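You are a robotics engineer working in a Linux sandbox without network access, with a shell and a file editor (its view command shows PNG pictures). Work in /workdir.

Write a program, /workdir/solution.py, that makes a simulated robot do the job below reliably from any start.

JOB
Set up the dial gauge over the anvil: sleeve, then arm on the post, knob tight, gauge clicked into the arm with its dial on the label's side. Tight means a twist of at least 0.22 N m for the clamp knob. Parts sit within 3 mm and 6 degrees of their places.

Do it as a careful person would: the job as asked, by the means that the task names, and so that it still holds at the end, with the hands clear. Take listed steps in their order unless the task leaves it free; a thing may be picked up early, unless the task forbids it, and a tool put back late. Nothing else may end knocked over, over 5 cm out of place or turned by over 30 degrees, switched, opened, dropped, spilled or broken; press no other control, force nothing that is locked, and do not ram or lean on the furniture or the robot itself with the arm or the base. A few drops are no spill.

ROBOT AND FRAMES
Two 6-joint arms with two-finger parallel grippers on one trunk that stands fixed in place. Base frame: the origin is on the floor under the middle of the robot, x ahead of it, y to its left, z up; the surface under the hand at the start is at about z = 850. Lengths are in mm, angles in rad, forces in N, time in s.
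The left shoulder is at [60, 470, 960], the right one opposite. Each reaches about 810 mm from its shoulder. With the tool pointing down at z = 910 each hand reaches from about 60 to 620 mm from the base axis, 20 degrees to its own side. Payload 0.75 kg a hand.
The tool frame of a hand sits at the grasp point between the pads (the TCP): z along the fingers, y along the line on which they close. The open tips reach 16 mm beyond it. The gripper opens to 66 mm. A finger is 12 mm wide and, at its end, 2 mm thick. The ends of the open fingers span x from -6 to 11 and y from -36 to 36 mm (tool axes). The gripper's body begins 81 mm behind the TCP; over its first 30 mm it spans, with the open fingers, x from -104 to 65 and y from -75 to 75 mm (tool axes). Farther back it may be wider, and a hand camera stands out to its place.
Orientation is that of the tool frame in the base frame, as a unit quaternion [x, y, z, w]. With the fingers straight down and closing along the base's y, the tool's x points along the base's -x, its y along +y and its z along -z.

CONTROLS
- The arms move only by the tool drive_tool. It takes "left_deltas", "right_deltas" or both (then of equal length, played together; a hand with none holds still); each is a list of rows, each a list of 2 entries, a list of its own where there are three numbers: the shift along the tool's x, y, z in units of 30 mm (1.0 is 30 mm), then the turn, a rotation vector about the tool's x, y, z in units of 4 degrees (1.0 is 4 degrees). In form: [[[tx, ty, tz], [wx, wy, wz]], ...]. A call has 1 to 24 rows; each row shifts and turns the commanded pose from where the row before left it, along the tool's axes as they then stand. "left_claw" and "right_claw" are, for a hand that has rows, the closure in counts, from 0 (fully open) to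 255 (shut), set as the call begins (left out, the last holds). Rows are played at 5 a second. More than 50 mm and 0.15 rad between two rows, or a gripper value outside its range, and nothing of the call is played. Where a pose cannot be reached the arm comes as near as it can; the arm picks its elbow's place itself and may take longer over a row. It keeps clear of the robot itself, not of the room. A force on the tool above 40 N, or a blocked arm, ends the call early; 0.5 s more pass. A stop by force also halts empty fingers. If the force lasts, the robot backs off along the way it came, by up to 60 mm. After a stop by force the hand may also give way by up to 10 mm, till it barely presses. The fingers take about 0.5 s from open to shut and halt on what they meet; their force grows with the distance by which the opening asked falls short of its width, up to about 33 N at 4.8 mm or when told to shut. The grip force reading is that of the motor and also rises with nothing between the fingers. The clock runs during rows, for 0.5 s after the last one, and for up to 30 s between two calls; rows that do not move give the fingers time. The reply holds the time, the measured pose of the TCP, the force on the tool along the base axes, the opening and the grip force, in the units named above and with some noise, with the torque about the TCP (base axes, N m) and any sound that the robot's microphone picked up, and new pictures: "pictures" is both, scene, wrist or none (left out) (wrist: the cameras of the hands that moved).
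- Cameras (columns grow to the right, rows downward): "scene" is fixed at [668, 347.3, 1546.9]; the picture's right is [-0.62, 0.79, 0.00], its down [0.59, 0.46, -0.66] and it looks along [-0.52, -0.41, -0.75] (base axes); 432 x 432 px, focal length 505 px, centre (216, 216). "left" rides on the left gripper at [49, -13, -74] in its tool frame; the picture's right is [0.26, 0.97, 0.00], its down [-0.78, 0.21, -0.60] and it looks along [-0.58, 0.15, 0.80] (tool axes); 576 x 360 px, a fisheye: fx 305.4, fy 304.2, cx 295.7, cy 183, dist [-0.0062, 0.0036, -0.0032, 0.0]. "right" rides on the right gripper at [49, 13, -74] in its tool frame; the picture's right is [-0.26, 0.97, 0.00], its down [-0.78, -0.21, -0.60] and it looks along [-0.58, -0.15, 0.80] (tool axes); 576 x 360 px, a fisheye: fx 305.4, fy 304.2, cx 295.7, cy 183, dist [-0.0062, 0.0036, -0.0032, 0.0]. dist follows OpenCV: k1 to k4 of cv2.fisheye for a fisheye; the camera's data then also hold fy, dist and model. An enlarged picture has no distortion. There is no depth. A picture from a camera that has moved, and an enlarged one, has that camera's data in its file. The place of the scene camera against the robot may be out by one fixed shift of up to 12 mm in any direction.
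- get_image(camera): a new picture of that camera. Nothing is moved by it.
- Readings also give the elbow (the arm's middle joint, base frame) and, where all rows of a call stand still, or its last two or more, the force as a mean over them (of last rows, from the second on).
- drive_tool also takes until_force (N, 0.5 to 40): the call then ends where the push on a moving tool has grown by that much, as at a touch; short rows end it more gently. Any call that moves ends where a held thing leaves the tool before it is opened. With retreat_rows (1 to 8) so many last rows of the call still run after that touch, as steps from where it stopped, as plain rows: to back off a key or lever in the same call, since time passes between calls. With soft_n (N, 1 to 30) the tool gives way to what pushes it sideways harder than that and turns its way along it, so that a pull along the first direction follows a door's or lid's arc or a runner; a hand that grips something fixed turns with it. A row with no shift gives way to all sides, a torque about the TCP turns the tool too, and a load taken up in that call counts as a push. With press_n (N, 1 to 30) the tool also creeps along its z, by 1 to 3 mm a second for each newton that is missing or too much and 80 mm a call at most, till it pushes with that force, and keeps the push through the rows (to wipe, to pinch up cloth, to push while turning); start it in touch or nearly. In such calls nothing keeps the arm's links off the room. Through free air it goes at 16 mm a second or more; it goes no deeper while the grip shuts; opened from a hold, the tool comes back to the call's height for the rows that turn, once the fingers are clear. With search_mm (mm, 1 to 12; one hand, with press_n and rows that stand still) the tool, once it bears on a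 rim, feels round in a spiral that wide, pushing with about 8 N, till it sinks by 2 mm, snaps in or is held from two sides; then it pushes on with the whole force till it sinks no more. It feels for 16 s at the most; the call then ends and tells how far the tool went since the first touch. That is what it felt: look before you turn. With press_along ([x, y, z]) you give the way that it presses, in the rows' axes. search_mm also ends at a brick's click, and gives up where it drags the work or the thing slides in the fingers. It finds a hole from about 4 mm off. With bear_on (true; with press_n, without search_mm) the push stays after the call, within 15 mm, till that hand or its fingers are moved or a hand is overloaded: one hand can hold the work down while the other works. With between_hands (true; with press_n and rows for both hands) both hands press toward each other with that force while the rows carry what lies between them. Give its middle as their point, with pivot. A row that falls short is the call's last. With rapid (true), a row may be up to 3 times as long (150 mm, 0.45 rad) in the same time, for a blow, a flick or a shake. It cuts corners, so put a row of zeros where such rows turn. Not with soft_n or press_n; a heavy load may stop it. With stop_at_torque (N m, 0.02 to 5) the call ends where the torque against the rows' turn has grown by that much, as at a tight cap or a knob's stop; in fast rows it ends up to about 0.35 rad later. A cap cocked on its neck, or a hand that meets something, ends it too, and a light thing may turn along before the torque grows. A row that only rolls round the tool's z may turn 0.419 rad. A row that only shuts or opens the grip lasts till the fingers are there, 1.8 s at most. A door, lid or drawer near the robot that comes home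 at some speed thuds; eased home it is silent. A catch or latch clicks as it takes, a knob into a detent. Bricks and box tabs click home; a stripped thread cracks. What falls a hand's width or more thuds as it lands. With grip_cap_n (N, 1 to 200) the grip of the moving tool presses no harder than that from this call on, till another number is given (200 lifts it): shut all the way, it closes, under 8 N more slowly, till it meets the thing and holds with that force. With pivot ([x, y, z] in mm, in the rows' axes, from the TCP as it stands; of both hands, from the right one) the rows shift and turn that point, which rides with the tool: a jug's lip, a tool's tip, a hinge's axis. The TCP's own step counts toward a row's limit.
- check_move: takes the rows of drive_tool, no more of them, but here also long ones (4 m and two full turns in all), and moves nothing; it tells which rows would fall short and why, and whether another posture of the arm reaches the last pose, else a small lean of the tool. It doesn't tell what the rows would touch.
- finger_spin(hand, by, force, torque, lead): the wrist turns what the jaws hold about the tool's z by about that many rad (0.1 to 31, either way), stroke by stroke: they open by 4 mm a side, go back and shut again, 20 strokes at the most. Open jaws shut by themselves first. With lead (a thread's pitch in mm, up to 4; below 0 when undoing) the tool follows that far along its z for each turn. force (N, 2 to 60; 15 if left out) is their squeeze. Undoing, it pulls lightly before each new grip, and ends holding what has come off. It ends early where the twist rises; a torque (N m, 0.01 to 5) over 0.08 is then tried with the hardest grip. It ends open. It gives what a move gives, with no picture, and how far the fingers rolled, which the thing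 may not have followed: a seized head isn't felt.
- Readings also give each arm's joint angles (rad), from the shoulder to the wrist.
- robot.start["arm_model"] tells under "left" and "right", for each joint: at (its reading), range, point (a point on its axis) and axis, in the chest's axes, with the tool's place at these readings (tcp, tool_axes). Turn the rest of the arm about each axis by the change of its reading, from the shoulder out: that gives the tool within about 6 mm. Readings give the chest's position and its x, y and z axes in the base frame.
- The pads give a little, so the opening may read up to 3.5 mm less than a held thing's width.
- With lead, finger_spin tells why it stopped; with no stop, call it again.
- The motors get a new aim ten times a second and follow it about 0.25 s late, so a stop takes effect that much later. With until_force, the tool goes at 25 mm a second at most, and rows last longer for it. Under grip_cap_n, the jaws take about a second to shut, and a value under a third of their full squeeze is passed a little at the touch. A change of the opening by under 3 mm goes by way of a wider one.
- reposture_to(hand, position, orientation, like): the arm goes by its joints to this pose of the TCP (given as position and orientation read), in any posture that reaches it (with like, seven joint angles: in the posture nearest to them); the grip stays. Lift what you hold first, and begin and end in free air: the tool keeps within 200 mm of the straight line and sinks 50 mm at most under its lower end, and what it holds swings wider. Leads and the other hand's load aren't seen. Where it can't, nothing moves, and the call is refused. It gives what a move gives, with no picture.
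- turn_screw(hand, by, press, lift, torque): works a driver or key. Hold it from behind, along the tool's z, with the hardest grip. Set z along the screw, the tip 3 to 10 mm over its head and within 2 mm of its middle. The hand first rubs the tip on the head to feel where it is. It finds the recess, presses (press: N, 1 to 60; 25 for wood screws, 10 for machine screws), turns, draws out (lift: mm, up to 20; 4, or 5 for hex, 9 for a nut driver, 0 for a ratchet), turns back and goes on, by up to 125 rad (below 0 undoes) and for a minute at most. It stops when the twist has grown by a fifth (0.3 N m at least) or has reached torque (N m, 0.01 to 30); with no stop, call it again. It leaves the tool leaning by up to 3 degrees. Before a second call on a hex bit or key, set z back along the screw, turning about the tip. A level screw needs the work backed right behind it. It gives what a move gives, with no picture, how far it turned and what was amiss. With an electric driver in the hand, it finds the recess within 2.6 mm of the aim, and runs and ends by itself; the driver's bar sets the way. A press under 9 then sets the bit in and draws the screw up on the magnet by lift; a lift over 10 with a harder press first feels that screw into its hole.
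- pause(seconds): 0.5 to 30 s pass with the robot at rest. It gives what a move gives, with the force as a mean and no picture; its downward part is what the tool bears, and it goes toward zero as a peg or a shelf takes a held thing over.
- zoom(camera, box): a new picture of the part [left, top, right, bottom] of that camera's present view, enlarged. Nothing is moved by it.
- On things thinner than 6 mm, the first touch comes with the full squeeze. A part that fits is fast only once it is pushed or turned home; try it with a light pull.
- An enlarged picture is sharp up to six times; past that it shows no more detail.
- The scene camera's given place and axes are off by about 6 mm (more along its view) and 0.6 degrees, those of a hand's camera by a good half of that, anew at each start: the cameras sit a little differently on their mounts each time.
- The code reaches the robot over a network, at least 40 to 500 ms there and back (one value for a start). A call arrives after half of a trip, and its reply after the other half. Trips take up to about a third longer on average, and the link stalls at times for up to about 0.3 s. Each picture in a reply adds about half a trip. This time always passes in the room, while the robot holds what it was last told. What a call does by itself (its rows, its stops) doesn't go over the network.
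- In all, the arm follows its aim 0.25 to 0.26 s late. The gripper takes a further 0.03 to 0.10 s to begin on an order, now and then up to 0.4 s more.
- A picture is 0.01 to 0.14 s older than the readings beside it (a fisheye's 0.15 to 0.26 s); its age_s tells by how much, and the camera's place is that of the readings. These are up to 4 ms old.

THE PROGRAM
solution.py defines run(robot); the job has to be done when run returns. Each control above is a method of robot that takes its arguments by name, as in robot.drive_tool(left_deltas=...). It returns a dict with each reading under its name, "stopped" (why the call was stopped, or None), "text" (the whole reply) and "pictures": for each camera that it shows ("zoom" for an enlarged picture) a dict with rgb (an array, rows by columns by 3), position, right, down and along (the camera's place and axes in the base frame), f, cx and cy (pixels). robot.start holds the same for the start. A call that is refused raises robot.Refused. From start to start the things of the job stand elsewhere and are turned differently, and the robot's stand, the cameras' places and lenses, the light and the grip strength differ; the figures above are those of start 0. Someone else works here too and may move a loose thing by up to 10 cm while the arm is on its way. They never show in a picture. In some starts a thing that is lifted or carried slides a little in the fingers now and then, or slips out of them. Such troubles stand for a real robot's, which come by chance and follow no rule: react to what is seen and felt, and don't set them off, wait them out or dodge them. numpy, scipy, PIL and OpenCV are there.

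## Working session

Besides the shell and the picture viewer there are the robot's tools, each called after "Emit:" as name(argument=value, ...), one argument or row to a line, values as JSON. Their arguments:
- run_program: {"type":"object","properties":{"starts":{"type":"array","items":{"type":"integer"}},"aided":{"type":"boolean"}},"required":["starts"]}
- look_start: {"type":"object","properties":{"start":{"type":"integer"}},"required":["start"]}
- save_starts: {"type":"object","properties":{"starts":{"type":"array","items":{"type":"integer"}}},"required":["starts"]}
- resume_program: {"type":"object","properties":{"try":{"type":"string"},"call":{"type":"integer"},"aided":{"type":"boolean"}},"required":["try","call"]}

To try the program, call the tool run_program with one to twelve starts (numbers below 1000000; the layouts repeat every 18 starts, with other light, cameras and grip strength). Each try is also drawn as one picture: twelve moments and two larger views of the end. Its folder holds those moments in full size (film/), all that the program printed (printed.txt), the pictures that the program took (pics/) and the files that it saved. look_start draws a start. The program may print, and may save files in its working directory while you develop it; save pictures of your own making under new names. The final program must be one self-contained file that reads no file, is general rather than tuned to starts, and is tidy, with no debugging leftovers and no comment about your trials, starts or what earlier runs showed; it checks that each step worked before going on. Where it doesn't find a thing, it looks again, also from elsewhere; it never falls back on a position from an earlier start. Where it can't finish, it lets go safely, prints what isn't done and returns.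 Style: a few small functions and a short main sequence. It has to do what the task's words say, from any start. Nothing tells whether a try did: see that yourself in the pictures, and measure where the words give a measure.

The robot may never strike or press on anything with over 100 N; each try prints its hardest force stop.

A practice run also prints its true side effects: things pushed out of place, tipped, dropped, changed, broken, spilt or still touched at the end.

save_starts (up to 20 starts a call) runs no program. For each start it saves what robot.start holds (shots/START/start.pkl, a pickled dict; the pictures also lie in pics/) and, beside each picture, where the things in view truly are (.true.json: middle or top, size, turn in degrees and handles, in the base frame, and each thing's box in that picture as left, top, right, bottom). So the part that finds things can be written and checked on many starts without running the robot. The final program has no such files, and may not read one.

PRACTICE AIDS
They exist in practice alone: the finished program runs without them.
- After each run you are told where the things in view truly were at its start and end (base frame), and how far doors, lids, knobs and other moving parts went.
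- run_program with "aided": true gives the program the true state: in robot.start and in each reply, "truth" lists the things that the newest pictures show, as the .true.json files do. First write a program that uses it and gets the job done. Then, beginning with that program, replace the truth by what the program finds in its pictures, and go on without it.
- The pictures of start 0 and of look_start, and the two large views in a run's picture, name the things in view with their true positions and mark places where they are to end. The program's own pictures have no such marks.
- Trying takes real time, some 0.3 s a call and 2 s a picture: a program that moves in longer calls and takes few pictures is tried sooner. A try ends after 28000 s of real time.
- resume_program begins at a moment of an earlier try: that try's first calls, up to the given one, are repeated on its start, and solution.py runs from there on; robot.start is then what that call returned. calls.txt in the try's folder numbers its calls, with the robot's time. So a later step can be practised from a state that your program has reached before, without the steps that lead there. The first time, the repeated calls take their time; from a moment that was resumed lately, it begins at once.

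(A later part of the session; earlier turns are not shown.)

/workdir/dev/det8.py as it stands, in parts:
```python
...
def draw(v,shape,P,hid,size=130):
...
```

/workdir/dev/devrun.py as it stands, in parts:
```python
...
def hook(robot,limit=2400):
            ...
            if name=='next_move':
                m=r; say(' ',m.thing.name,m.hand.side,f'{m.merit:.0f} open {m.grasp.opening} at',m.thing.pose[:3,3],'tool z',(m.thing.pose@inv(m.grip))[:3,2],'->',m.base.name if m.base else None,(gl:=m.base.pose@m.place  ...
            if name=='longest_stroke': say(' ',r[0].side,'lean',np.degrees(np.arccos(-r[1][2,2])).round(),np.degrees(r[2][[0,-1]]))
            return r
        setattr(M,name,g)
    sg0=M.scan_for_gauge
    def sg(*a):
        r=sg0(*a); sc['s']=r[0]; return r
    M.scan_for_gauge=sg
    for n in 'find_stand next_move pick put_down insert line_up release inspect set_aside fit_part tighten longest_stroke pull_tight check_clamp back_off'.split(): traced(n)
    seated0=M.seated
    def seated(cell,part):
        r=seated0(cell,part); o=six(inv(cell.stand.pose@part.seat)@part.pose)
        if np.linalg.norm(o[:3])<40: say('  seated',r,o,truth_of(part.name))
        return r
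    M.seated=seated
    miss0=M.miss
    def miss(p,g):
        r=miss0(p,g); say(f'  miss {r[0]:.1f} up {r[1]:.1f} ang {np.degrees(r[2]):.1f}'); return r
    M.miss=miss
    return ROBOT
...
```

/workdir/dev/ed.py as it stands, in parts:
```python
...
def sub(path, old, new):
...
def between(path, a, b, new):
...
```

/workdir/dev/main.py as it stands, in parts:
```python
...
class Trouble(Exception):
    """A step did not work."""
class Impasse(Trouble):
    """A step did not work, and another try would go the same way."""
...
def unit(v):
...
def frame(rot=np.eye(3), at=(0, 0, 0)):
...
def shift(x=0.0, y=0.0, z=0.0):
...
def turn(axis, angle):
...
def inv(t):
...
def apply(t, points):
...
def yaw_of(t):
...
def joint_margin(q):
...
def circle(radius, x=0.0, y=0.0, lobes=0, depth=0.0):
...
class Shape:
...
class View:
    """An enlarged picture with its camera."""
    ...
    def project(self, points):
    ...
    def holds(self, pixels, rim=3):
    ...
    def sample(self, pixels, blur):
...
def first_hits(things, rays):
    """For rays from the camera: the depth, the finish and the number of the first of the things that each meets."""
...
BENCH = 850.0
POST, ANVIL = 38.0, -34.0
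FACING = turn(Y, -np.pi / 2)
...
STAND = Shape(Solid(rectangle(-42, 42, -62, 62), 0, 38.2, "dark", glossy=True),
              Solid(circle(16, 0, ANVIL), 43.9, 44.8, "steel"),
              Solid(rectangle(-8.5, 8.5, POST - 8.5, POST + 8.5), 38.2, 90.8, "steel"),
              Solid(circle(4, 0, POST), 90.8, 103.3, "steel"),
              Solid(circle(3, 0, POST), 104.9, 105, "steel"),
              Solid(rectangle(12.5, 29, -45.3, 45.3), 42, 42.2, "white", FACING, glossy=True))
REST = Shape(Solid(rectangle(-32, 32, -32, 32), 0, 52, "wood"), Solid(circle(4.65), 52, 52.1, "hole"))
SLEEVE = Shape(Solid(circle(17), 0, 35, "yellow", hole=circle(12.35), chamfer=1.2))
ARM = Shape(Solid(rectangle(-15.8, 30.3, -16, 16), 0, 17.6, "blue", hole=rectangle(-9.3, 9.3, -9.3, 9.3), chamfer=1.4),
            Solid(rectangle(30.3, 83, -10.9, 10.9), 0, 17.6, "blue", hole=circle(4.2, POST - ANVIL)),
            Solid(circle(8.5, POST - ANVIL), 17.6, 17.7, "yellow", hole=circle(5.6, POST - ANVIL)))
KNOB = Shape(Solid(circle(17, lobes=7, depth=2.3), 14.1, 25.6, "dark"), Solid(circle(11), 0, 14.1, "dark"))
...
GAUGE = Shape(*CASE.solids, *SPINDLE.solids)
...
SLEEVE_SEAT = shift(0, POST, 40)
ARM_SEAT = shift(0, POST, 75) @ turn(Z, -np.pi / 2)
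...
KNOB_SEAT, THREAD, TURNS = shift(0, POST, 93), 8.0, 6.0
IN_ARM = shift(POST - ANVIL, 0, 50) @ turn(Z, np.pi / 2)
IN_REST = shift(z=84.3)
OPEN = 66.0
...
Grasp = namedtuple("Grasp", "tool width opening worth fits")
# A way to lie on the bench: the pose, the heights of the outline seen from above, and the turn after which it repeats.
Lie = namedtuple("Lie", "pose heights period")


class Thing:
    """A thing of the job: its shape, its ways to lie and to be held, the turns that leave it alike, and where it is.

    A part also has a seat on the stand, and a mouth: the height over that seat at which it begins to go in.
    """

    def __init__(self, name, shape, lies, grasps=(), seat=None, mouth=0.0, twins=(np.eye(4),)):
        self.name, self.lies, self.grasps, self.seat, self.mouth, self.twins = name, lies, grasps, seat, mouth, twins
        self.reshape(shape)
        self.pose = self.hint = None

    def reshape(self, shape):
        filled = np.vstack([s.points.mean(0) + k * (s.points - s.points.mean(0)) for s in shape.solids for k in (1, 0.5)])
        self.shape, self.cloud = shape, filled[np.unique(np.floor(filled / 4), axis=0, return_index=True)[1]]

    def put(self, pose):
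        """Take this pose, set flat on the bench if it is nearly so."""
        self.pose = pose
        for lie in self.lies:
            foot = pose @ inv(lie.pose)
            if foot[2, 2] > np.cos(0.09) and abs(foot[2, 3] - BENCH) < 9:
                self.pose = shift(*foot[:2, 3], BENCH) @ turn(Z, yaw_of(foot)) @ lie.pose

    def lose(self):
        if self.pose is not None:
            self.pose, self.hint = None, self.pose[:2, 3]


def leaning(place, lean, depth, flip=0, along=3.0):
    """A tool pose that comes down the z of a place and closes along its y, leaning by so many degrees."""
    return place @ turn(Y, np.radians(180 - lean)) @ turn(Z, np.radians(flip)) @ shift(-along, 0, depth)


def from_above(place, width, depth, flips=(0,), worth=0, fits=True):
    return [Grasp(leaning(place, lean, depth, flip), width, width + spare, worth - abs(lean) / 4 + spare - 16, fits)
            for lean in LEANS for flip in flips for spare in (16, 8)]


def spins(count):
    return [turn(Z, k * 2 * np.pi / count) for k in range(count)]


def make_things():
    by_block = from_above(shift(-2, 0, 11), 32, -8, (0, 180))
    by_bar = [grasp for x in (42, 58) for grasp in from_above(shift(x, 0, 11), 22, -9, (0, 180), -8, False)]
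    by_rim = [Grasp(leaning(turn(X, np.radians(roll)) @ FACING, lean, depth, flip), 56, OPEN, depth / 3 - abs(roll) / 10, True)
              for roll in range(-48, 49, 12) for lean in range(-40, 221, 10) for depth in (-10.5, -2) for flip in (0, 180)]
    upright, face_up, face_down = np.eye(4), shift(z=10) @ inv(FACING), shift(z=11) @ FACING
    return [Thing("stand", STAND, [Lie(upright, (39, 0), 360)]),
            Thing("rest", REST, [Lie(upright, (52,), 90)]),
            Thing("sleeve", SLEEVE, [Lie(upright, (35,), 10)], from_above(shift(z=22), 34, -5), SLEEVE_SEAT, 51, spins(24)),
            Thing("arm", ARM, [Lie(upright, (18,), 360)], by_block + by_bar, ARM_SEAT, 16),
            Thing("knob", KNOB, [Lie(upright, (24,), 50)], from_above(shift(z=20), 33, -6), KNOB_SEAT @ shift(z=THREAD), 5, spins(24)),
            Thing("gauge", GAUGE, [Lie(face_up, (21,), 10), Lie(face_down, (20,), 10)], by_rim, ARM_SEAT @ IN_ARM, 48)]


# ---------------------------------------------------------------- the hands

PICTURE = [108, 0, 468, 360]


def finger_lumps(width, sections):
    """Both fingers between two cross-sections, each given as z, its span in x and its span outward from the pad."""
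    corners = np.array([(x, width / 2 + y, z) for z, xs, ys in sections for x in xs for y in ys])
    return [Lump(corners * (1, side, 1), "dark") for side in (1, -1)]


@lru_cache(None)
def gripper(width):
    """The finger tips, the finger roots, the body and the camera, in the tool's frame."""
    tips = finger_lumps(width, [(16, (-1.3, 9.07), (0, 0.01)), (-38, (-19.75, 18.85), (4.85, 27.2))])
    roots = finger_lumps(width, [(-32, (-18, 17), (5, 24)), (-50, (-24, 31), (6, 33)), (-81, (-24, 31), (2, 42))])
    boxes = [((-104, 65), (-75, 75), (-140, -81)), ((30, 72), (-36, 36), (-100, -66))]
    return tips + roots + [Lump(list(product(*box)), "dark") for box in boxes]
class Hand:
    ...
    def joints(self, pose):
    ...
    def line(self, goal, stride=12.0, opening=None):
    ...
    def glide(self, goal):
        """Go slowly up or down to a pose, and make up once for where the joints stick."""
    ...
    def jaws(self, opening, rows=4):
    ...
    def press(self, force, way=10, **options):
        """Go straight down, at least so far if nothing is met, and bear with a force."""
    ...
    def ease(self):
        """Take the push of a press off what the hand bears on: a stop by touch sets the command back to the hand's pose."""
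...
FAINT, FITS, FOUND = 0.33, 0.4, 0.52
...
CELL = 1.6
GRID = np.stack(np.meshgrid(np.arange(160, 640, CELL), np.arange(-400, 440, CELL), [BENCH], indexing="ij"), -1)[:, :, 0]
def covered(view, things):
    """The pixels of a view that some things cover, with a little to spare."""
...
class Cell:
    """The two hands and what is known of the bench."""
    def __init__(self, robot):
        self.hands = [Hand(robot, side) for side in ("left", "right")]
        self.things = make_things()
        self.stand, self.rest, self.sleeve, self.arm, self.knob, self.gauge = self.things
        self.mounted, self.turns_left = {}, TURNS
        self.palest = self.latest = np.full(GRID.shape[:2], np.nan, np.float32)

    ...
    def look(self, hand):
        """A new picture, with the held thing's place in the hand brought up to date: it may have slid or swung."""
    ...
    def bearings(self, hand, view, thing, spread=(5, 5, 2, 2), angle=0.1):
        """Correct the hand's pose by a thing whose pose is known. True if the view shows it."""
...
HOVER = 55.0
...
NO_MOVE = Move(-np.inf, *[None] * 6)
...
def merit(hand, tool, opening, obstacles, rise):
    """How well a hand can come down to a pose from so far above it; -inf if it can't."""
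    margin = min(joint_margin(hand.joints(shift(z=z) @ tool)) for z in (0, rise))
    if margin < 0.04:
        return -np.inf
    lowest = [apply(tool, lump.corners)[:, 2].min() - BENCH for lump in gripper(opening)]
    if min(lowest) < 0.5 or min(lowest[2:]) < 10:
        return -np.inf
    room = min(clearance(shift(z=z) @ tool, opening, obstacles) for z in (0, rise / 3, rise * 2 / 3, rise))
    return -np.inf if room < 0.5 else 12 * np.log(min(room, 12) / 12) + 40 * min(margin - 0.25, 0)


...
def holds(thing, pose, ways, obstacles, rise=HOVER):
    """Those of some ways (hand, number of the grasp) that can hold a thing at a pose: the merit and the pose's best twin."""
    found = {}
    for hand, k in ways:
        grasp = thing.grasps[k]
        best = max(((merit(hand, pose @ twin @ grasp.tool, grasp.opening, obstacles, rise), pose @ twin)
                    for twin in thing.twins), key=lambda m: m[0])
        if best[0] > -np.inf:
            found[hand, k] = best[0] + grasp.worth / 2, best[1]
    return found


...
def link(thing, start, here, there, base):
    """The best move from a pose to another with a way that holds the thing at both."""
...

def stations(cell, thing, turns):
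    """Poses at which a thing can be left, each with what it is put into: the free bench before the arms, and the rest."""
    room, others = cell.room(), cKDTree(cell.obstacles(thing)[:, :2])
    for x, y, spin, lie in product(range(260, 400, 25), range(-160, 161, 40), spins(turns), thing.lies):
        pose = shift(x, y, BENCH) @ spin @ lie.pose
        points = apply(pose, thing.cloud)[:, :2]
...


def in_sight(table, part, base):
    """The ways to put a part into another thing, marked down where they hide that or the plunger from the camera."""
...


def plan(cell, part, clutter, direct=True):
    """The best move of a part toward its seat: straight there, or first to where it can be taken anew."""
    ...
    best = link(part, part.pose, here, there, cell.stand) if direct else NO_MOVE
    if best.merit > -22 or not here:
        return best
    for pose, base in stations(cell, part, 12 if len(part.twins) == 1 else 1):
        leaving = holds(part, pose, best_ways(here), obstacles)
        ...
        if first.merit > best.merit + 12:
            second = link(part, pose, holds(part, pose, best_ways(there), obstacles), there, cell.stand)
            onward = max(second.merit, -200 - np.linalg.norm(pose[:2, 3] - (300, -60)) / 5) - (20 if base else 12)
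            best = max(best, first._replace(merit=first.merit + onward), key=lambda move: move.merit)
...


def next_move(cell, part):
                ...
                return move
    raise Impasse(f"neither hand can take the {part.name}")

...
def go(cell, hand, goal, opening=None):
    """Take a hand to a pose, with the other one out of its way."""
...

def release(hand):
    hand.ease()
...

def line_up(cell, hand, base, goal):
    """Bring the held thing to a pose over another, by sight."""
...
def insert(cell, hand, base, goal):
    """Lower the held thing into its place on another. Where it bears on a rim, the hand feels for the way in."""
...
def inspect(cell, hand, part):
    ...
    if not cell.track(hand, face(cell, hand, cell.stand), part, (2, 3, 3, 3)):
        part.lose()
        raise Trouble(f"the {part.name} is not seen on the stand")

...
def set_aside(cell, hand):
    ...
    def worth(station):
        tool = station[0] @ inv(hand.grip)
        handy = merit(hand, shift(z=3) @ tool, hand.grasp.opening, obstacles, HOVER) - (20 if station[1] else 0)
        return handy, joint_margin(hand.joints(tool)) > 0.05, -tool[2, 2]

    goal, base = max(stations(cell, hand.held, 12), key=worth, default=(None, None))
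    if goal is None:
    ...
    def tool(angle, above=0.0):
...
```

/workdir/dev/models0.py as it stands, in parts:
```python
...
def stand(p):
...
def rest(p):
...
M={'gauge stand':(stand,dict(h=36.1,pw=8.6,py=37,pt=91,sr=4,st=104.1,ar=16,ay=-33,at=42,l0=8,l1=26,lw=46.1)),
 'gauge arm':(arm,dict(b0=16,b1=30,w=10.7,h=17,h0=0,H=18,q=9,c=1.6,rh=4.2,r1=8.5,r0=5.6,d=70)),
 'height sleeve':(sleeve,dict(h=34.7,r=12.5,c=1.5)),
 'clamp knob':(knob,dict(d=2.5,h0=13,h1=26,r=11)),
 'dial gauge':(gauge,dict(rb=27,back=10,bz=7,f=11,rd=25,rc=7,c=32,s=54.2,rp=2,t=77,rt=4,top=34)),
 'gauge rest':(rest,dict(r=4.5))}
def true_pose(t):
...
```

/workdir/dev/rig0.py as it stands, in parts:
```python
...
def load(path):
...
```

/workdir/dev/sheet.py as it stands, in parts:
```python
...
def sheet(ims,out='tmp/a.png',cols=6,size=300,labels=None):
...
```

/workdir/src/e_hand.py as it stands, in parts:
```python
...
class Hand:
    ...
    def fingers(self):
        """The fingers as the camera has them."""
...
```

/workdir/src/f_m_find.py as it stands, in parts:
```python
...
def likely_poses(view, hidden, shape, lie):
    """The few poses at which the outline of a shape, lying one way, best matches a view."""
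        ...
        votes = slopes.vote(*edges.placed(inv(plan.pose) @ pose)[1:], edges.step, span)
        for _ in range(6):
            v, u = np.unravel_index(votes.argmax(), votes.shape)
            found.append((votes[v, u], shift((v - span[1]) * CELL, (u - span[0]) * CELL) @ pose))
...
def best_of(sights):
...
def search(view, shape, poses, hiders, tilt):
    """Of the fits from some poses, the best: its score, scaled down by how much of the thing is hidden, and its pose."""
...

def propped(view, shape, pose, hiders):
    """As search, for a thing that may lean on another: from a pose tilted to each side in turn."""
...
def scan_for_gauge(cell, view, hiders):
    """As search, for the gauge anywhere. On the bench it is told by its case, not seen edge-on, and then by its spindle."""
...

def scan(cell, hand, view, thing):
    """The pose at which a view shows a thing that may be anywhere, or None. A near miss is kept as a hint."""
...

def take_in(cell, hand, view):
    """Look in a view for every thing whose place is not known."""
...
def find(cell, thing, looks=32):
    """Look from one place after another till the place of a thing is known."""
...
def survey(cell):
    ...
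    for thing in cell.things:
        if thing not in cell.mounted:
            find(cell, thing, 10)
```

View /workdir/tmp/a.png

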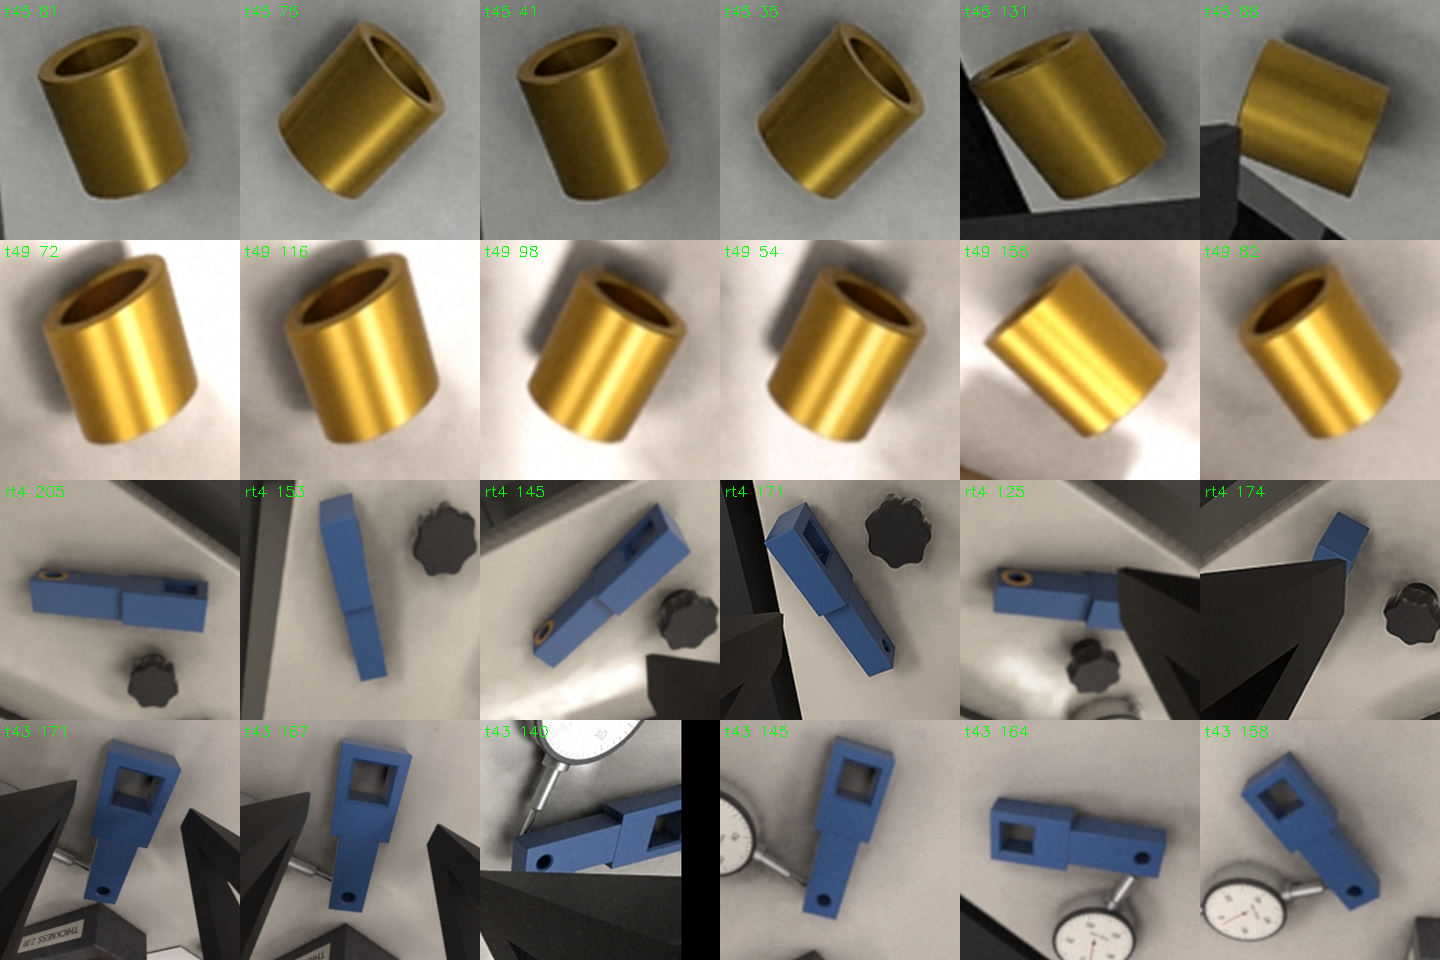

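```bash
cd /workdir; export OMP_NUM_THREADS=1 OPENBLAS_NUM_THREADS=1; cp -r src tmp/src_031
python3 - <<'E'
import sys; sys.path.insert(0,'dev')
from ed import *
f='src/d_things.py'
between(f,'# A way to lie on the bench','\n\nclass Thing','''# A way to lie on the bench: the pose, the heights of the outline seen from above, and the turn after which it repeats.
# For a part that has fallen over, also the tipped poses in which to let go of it, so that it settles toward its feet.
Lie = namedtuple("Lie", "pose heights period tipped", defaults=[()])
''')
sub(f,'''        self.pose = self.hint = None
''','''        self.pose = self.hint = None
        self.upset = False
''')
between(f,'    def put(self','def leaning','''    def lie(self, pose):
        return max(self.lies, key=lambda lie: lie.pose[2, :3] @ pose[2, :3])

    def put(self, pose):
        """Take this pose, set flat on the bench if it is nearly so. True if it is."""
        lie = self.lie(pose)
        foot = pose @ inv(lie.pose)
        flat = foot[2, 2] > np.cos(0.09) and abs(foot[2, 3] - BENCH) < 9
        self.pose = shift(*foot[:2, 3], BENCH) @ turn(Z, yaw_of(foot)) @ lie.pose if flat else pose
        return flat

    def lose(self):
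        """Forget where the thing is and how it lies."""
        if self.pose is not None:
            self.pose, self.hint, self.upset = None, self.pose[:2, 3], True


''')
between(f,'def from_above',None,'''def from_above(place, width, depth, flips=(0,), worth=0, fits=True):
    return [Grasp(leaning(place, lean, depth, flip), width, width + spare, worth - abs(lean) / 4 + spare - 16, fits)
            for lean in LEANS for flip in flips for spare in (16, 8)]


def from_aside(place, width, depth, leans):
    """Grasps for a part that has fallen over."""
    return [Grasp(leaning(place, -lean, depth, flip), width, width + spare, spare - 24, False)
            for lean in leans for flip in (0, 180) for spare in (16, 8)]


def tilted(shape, *degrees, axis=-Y):
    """The poses of a shape on the bench, tilted by some angles."""
    turns = [turn(axis, np.radians(angle)) for angle in degrees]
    return [shift(z=-apply(tilt, shape.points)[:, 2].min()) @ tilt for tilt in turns]


def spins(count):
    return [turn(Z, k * 2 * np.pi / count) for k in range(count)]


def make_sleeve():
    lies = [Lie(np.eye(4), (35,), 10), Lie(*tilted(SLEEVE, 90), (17, 26), 180, tilted(SLEEVE, 12, 168))]
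    grasps = from_above(shift(z=22), 34, -5) + from_aside(shift(z=17.5), 34, -6, (48, 54, 70, 90, 110, 126, 132))
    return Thing("sleeve", SLEEVE, lies, grasps, SLEEVE_SEAT, 51, spins(24))


def make_arm():
    lies = [Lie(np.eye(4), (18,), 360), Lie(*tilted(ARM, 180), (18,), 360, tilted(ARM, 65))]
    grasps = from_above(shift(-2, 0, 11), 32, -8, (0, 180)) + from_aside(shift(66, 0, 7), 22, -9, (144, 150, 165, 180, 200))
    for x in (42, 58):
        grasps += from_above(shift(x, 0, 11), 22, -9, (0, 180), -8, False)
    for side in (1, -1):
        lies.append(Lie(*tilted(ARM, 90, axis=side * X), (30,), 360, tilted(ARM, 42, axis=side * X)))
        grasps += from_above(shift(20, 8 * side, 8.8) @ turn(X, -side * np.pi / 2), 17.6, -8, (0, 180), -8, False)
    return Thing("arm", ARM, lies, grasps, ARM_SEAT, 16)


def make_knob():
    lies = [Lie(np.eye(4), (24,), 50), Lie(*tilted(KNOB, 180), (8,), 50, tilted(KNOB, 100))]
    lies += [Lie(pose, (16, 24), 360, tilted(KNOB, 8)) for pose in tilted(KNOB, 70, 90)]
    grasps = (from_above(shift(z=20), 33, -6) + from_aside(shift(z=20), 33, -7, (44, 50, 70, 90, 110))
              + from_aside(shift(z=5), 22, -10, (142, 148, 165, 180)))
    return Thing("knob", KNOB, lies, grasps, KNOB_SEAT @ shift(z=THREAD), 5, spins(24))


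def make_gauge():
    lies = [Lie(shift(z=10) @ inv(FACING), (21,), 10), Lie(shift(z=11) @ FACING, (20,), 10)]
    grasps = [Grasp(leaning(turn(X, np.radians(roll)) @ FACING, lean, depth, flip), 56, OPEN, depth / 3 - abs(roll) / 10, True)
              for roll in range(-48, 49, 12) for lean in range(-40, 221, 10) for depth in (-10.5, -2) for flip in (0, 180)]
    return Thing("gauge", GAUGE, lies, grasps, ARM_SEAT @ IN_ARM, 48)
''')
sub('src/f_look.py','''        self.things = make_things()
        self.stand, self.rest, self.sleeve, self.arm, self.knob, self.gauge = self.things
''','''        self.stand = Thing("stand", STAND, [Lie(np.eye(4), (39, 0), 360)])
        self.rest = Thing("rest", REST, [Lie(np.eye(4), (52,), 90)])
        self.sleeve, self.arm, self.knob, self.gauge = make_sleeve(), make_arm(), make_knob(), make_gauge()
        self.things = [self.stand, self.rest, self.sleeve, self.arm, self.knob, self.gauge]
''')
f='src/f_m_find.py'
sub(f,'''def propped(''','''def with_ring(view, pose, hiders):
    """The pose of the arm, turned over if need be so that its top is the face with the ring; None if that is not plain."""
    seen = inv(view.pose) @ pose
    from_top = inv(seen)[2, 3] > 0
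    ring, plain = (apply(seen @ shift(x, 0, 17.6 * from_top), np.c_[circle(7), np.zeros(36)]) for x in (POST - ANVIL, 50))
    shown = view.holds(view.project(ring)) & (first_hits(hiders, ring / ring[:, 2:])[0] > ring[:, 2])
    if shown.mean() < 0.5 or abs(unit(ring[0]) @ seen[:3, 2]) < 0.25:
        return None
    ring, plain = (view.sample(view.project(points)[None, shown], 0.9)[..., 1].mean() for points in (ring, plain))
    return pose if (ring - plain > 0.4) == from_top else pose @ shift(z=17.6) @ turn(X, np.pi)


def propped(''')
between(f,'def scan(cell','def take_in','''def scan_for_solid(cell, view, hiders, thing):
    """As search, for a thing anywhere on the bench or on its seat. One that was upset may lie in any way."""
    hidden, outline = covered(view, hiders), Shape(*thing.shape.solids[:3])
    poses = [pose for lie in thing.lies if thing.upset or not lie.tipped for pose in likely_poses(view, hidden, outline, lie)]
    poses += [] if thing.seat is None else [cell.stand.pose @ thing.seat @ spin for spin in thing.twins[:3]]
    score, pose = search(view, thing.shape, poses, hiders, 5 if thing is cell.stand else 3 if thing.upset else 1.5)
    if thing is cell.stand:
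        return search(view, thing.shape, [pose @ spin for spin in spins(4)], hiders, 5)
    turned = with_ring(view, pose, hiders) if thing is cell.arm else pose
    return (min(score, FOUND), pose) if turned is None else (score, turned)


def scan(cell, hand, view, thing):
    """The pose at which a view shows a thing that may be anywhere, or None. A near miss is kept as a hint."""
    hiders = cell.hiders(hand, view, thing)
    score, pose = scan_for_gauge(cell, view, hiders) if thing is cell.gauge else scan_for_solid(cell, view, hiders, thing)
    if score > FOUND - 0.06:
        thing.hint = pose[:2, 3]
    return pose if score > FOUND else None


''')
sub(f,'''        if thing not in cell.mounted:
            find(cell, thing, 10)
''','''        if thing not in cell.mounted:
            find(cell, thing, 10)
            thing.upset = thing.upset or thing.pose is None
''')
f='src/g_plan.py'
between(f,'    margin = min(joint_margin(hand.joints(shift','    room = min(clear','''    if any((lump.corners @ tool[2, :3]).min() + tool[2, 3] < BENCH + (10 if k > 1 else 0.5) for k, lump in enumerate(gripper(opening))):
        return -np.inf
    margin = min(joint_margin(hand.joints(shift(z=z) @ tool)) for z in (0, rise))
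    if margin < 0.04:
        return -np.inf
''')
sub(f,'''    found = {}
    for hand, k in ways:''','''    found, twins = {}, thing.twins if abs(pose[2, 2]) > 0.999 else thing.twins[:1]
    for hand, k in ways:''')
sub(f,'for twin in thing.twins), key','for twin in twins), key')
between(f,'def stations','def in_sight','''def stations(cell, thing, lyings):
    """Poses at which a thing can be left, each with what it is put into: the free bench before the arms, and the rest."""
    room, others = cell.room(), cKDTree(cell.obstacles(thing)[:, :2])
    for x, y, lying in product(range(260, 400, 25), range(-160, 161, 40), lyings):
        for spin in spins(1 if len(thing.twins) > 1 and abs(lying[2, 2]) > 0.999 else 12):
            spot = shift(x, y, BENCH) @ spin
            points = apply(spot, np.vstack([thing.cloud, apply(lying, thing.cloud)]))[:, :2]
            cells = np.rint((points - GRID[0, 0, :2]) / CELL).astype(int)
            if room[cells[:, 0], cells[:, 1]].min() > 10 and others.query(points)[0].min() > 22:
                yield spot @ lying, None
    if thing is cell.gauge and cell.rest.pose is not None:
        yield from ((cell.rest.pose @ IN_REST @ spin, cell.rest) for spin in spins(24))


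''')
between(f,'def plan(','    if best.merit > -22','''def seatings(cell, part):
    """The ways to put a part on its seat."""
    ways = [(hand, k) for hand in cell.hands for k, grasp in enumerate(part.grasps) if grasp.fits]
    return in_sight(holds(part, cell.stand.pose @ part.seat, ways, cell.obstacles(part), part.mouth + 20), part, cell.stand)


def tippings(cell, part, ways, obstacles):
    """The ways to tip a fallen part toward its feet, each at its best place."""
    table = {}
    for pose, _ in stations(cell, part, part.lie(part.pose).tipped):
        for way, found in holds(part, pose, ways, obstacles).items():
            table[way] = best_of([table.get(way, found), found])
    return table


def plan(cell, part, clutter, direct=True):
    """The best move of a part toward its seat, or toward its feet: straight there, or first to where it can be taken anew."""
    obstacles, ways = np.vstack([cell.obstacles(part), clutter]), list(product(cell.hands, range(len(part.grasps))))
    here, lie = holds(part, part.pose, ways, obstacles), part.lie(part.pose)
    goal, there = (None, tippings(cell, part, ways, obstacles)) if lie.tipped else (cell.stand, seatings(cell, part))
    best = link(part, part.pose, here, there, goal) if direct else NO_MOVE
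''')
sub(f,'if best.merit > -22 or','if best.merit > (-50 if lie.tipped else -22) or')
sub(f,'stations(cell, part, 12 if len(part.twins) == 1 else 1):','stations(cell, part, [other.pose for other in part.lies if other is lie or part is cell.gauge]):')
sub(f,'obstacles), there, cell.stand)\n            onward','obstacles), there, goal)\n            onward')
sub(f,'''    raise Impasse(f"neither hand can take the {part.name}")''','''    part.lose()
    raise Trouble(f"neither hand can take the {part.name}")''')
f='src/h_steps.py'
between(f,'def release(','def line_up','''def release(hand, back=0.0):
    """Let go and rise, after drawing back along the fingers by so much."""
    hand.ease()
    hand.held, clear = None, hand.pose @ shift(z=-back)
    hand.jaws(hand.grasp.opening)
    if back:
        hand.line(clear, 4)
    hand.glide(shift(z=HOVER) @ clear)


def put_down(cell, hand, goal):
    """Set the held thing on the bench. One that is set down tipped has to be found anew once it has settled."""
    thing = hand.held
    go(cell, hand, shift(z=HOVER) @ goal @ inv(hand.grip))
    cell.bearings(hand, cell.look(hand), cell.stand)
    hand.glide(shift(z=6) @ goal @ inv(hand.grip))
    hand.press(3)
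    release(hand, 0 if thing.put(goal) else 24)
    if not thing.put(goal):
        thing.lose()


''')
sub(f,'''    goal, base = max(stations(cell, hand.held, 12), key=worth, default=(None, None))''','''    goal, base = max(stations(cell, hand.held, [lie.pose for lie in hand.held.lies]), key=worth, default=(None, None))''')
sub(f,'''- (20 if station[1] else 0)
        return handy, joint''','''- (20 if station[1] else 0)
        return handy - (60 if hand.held.lie(station[0]).tipped else 0), joint''')
sub(f,'    for _ in range(6):\n        find(cell, part)','    for _ in range(9):\n        find(cell, part)')
sub('dev/devrun.py',"    M.scan_for_gauge=sg\n","""    M.scan_for_gauge=sg
    ss0=M.scan_for_solid
    def ss(*a):
        r=ss0(*a); sc['s']=r[0]; return r
    M.scan_for_solid=ss
""")
E
sh build.sh; grep -n "make_things\|stations(" dev/*.py | grep -v main.py
cat > dev/det11.py <<'E'
"""scan for fallen parts: python3 dev/det11.py CACHE step"""
import sys,time; sys.path.insert(0,'/workdir/dev')
from devrun import *
from sheet import sheet
from det8 import draw
D=pickle.load(open(f'/workdir/tmp/{sys.argv[1]}.pkl','rb'))
class R: start=pickle.load(open('/workdir/shots/0/start.pkl','rb'))
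cell=Cell(R)
def test(k,n):
    d=D[k]; v=View(d['pic']); v.pose=d['pose']; h=cell.hands[0]; h.mount=d['mount']; h.width=d['width']; t=getattr(cell,n)
    for o in cell.things: o.pose=models0.true_pose(d['T'][o.name]) if o.name in d['T'] and (d['T'][o.name]['tilt']<5 or o.name=='gauge') else None
    cell.stand.pose=d['stand']; T=d['T'][n]; hid=cell.hiders(h,v,t); t.upset=True; t0=time.time()
    p=apply(inv(v.pose),T['centre']); vis=v.holds(v.project(p),30) and first_hits(hid,(p/p[2])[None])[0][0]>p[2]
    s,P=scan_for_solid(cell,v,hid,t); mid=apply(P,(t.shape.points.min(0)+t.shape.points.max(0))/2); dist=np.linalg.norm(mid-T['centre'])
    txt=f"{d['run'][-2:]}/{d['i']}{'v' if vis else ''} {s:.2f} d{dist:.0f} t{np.degrees(np.arccos(P[2,2])):.0f}/{T['tilt']}"+(f" y{np.degrees(np.arctan2(P[1,2],P[0,2])):.0f}" if dist<20 and 45<T['tilt']<135 else '')+(' FALSE' if s>FOUND and dist>12 else '')
    return txt,draw(v,t.shape,P,hid,110 if n=='arm' else 70),s,vis,time.time()-t0
if __name__=='__main__':
    import multiprocessing as mp
    jobs=[(k,n) for k,d in enumerate(D) for n in('sleeve','arm','knob') if n in d['T'] and d['T'][n]['tilt']>20 and d['width']>60][::int(sys.argv[2])]
    with mp.Pool(2) as p: r=p.starmap(test,jobs)
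    print('; '.join(x[0] for x in r if x[2]>.45 or x[3]),'time',np.mean([x[4] for x in r]).round(1),len(r))
    r=[x for x in r if x[2]>.5][:32]; sheet([x[1] for x in r],out='/workdir/tmp/a.png',cols=8,size=190,labels=[x[0] for x in r])
E
time python3 dev/det11.py fallen 2
```

```text
dev/det5.py:4:D=pickle.load(open('tmp/views.pkl','rb')); things={t.name:t for t in make_things()}
dev/det7.py:2:D=pickle.load(open('tmp/views.pkl','rb')); things={t.name:t for t in make_things()}
45/35v 0.91 d7 t90/90 y-70; 45/41v 0.90 d4 t91/90 y-71; 45/48v 0.88 d6 t91/90 y-71; 45/59v 0.86 d10 t90/90 y-70; 45/75v 0.89 d6 t90/90 y-70; 45/81v 0.91 d6 t90/90 y-71; 45/88v 0.87 d5 t90/90 y-71; 45/99v 0.87 d10 t90/90 y-70; 45/115 0.67 d4 t90/90 y-71; 45/131v 0.73 d7 t91/90 y-71; 45/141v 0.91 d15 t91/90 y-70 FALSE; 49/57v 0.80 d6 t91/90 y-116; 49/101v 0.80 d11 t91/90 y-115; 49/137v 0.47 d15 t89/90 y-144; 49/155v 0.80 d5 t89/90 y-117; t4/125v 0.51 d3 t89/90 y27; t4/135v 0.52 d3 t89/90 y28; t4/145v 0.66 d2 t89/90 y27; t4/153v 0.52 d2 t90/90 y27; t4/174 0.52 d10 t89/90 y-161; t4/190v 0.48 d5 t90/90 y-143; t4/200v 0.77 d12 t90/90 y-154 FALSE; 43/145v 0.74 d4 t172/172; 43/161 0.60 d8 t174/172 time 6.1 43
real	2m23.858s
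user	4m17.096s
sys	0m5.384s
```

View /workdir/tmp/a.png

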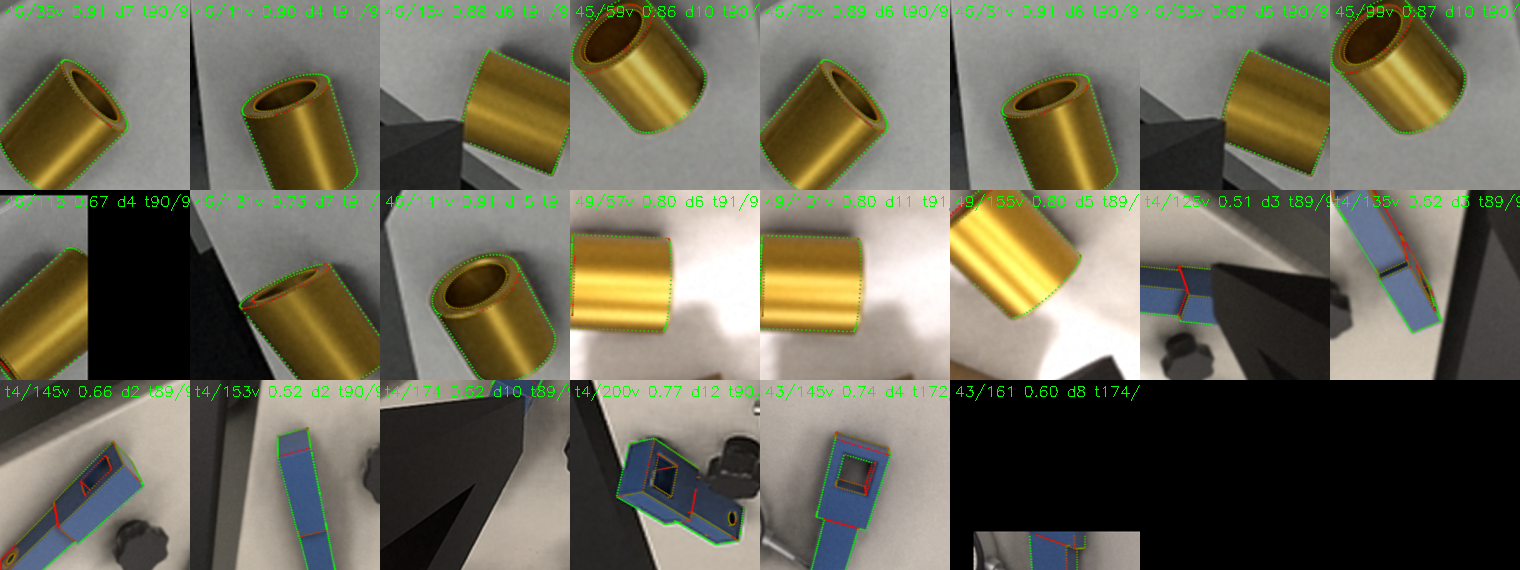

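```bash
cd /workdir; export OMP_NUM_THREADS=1 OPENBLAS_NUM_THREADS=1
cat > tmp/ring.py <<'E'
import sys; sys.argv=['','fallen']; sys.path.insert(0,'/workdir/dev')
from det11 import *
ims=[]
for d in D:
    if d['run'][-2:] not in('t4','43') or d['width']<60: continue
    v=View(d['pic']); v.pose=d['pose']; h=cell.hands[0]; h.mount=d['mount']; h.width=66; hid=[h.fingers()]; T=d['T']['arm']
    rot=turn(Z,np.radians(T['yaw']))@turn(X,np.radians(-T['tilt'])); P=frame(at=T['centre'])@rot@shift(-33.5,0,-8.8)
    s,P=search(v,Shape(*ARM.solids[:2]),[P],hid,4)
    if s<.5: continue
    seen=inv(v.pose)@P; top=inv(seen)[2,3]>0; o=[]
    for x in(72,50):
        p=apply(seen@shift(x,0,17.6*top),np.c_[circle(7),np.zeros(36)]); t=v.sample(v.project(p)[None],.9)[0]; o.append(f"{t[:,1].mean():.2f}/{np.median(t[:,1]):.2f} rel {np.median(t[:,1]/t[:,0]):.2f}")
    print(d['run'][-2:],d['i'],f'{s:.2f} top {top} cos {abs(unit(p[0])@seen[:3,2]):.2f}',o,with_ring(v,P,hid) is P)
E
python3 tmp/ring.py
```

```text
t4 125 0.51 top False cos 0.48 ['0.20/0.22 rel 0.36', '-0.16/-0.16 rel -0.30'] True
t4 130 0.65 top True cos 0.37 ['-0.15/-0.16 rel -0.24', '-0.17/-0.17 rel -0.23'] False
t4 135 0.69 top False cos 0.13 ['-0.02/0.00 rel 0.01', '-0.09/-0.08 rel -0.12'] False
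t4 145 0.66 top False cos 0.39 ['0.16/0.15 rel 0.26', '-0.14/-0.14 rel -0.26'] True
t4 153 0.90 top True cos 0.01 ['-0.12/-0.12 rel -0.16', '-0.14/-0.14 rel -0.17'] False
t4 171 0.78 top True cos 0.35 ['-0.14/-0.14 rel -0.26', '-0.16/-0.16 rel -0.25'] False
t4 174 0.53 top True cos 0.01 ['0.05/0.04 rel 0.08', '0.05/0.04 rel 0.08'] False
t4 187 0.80 top True cos 0.50 ['-0.14/-0.15 rel -0.28', '-0.16/-0.16 rel -0.29'] False
t4 200 0.78 top True cos 0.57 ['-0.15/-0.16 rel -0.30', '-0.17/-0.18 rel -0.32'] False
t4 205 0.67 top False cos 0.30 ['0.12/0.12 rel 0.18', '-0.13/-0.13 rel -0.19'] True
43 132 0.66 top False cos 0.98 ['-0.40/-0.40 rel -0.49', '-0.43/-0.43 rel -0.47'] True
43 140 0.56 top False cos 0.76 ['-0.51/-0.59 rel -0.42', '-0.60/-0.60 rel -0.46'] True
43 145 0.71 top False cos 0.85 ['-0.39/-0.39 rel -0.56', '-0.44/-0.44 rel -0.56'] True
43 148 0.78 top False cos 0.83 ['-0.41/-0.42 rel -0.58', '-0.45/-0.45 rel -0.59'] True
43 158 0.63 top False cos 0.82 ['-0.37/-0.37 rel -0.55', '-0.43/-0.43 rel -0.57'] True
43 161 0.58 top False cos 0.89 ['-0.45/-0.45 rel -0.56', '-0.52/-0.52 rel -0.56'] True
43 164 0.73 top False cos 0.86 ['-0.41/-0.41 rel -0.55', '-0.47/-0.47 rel -0.55'] True
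```

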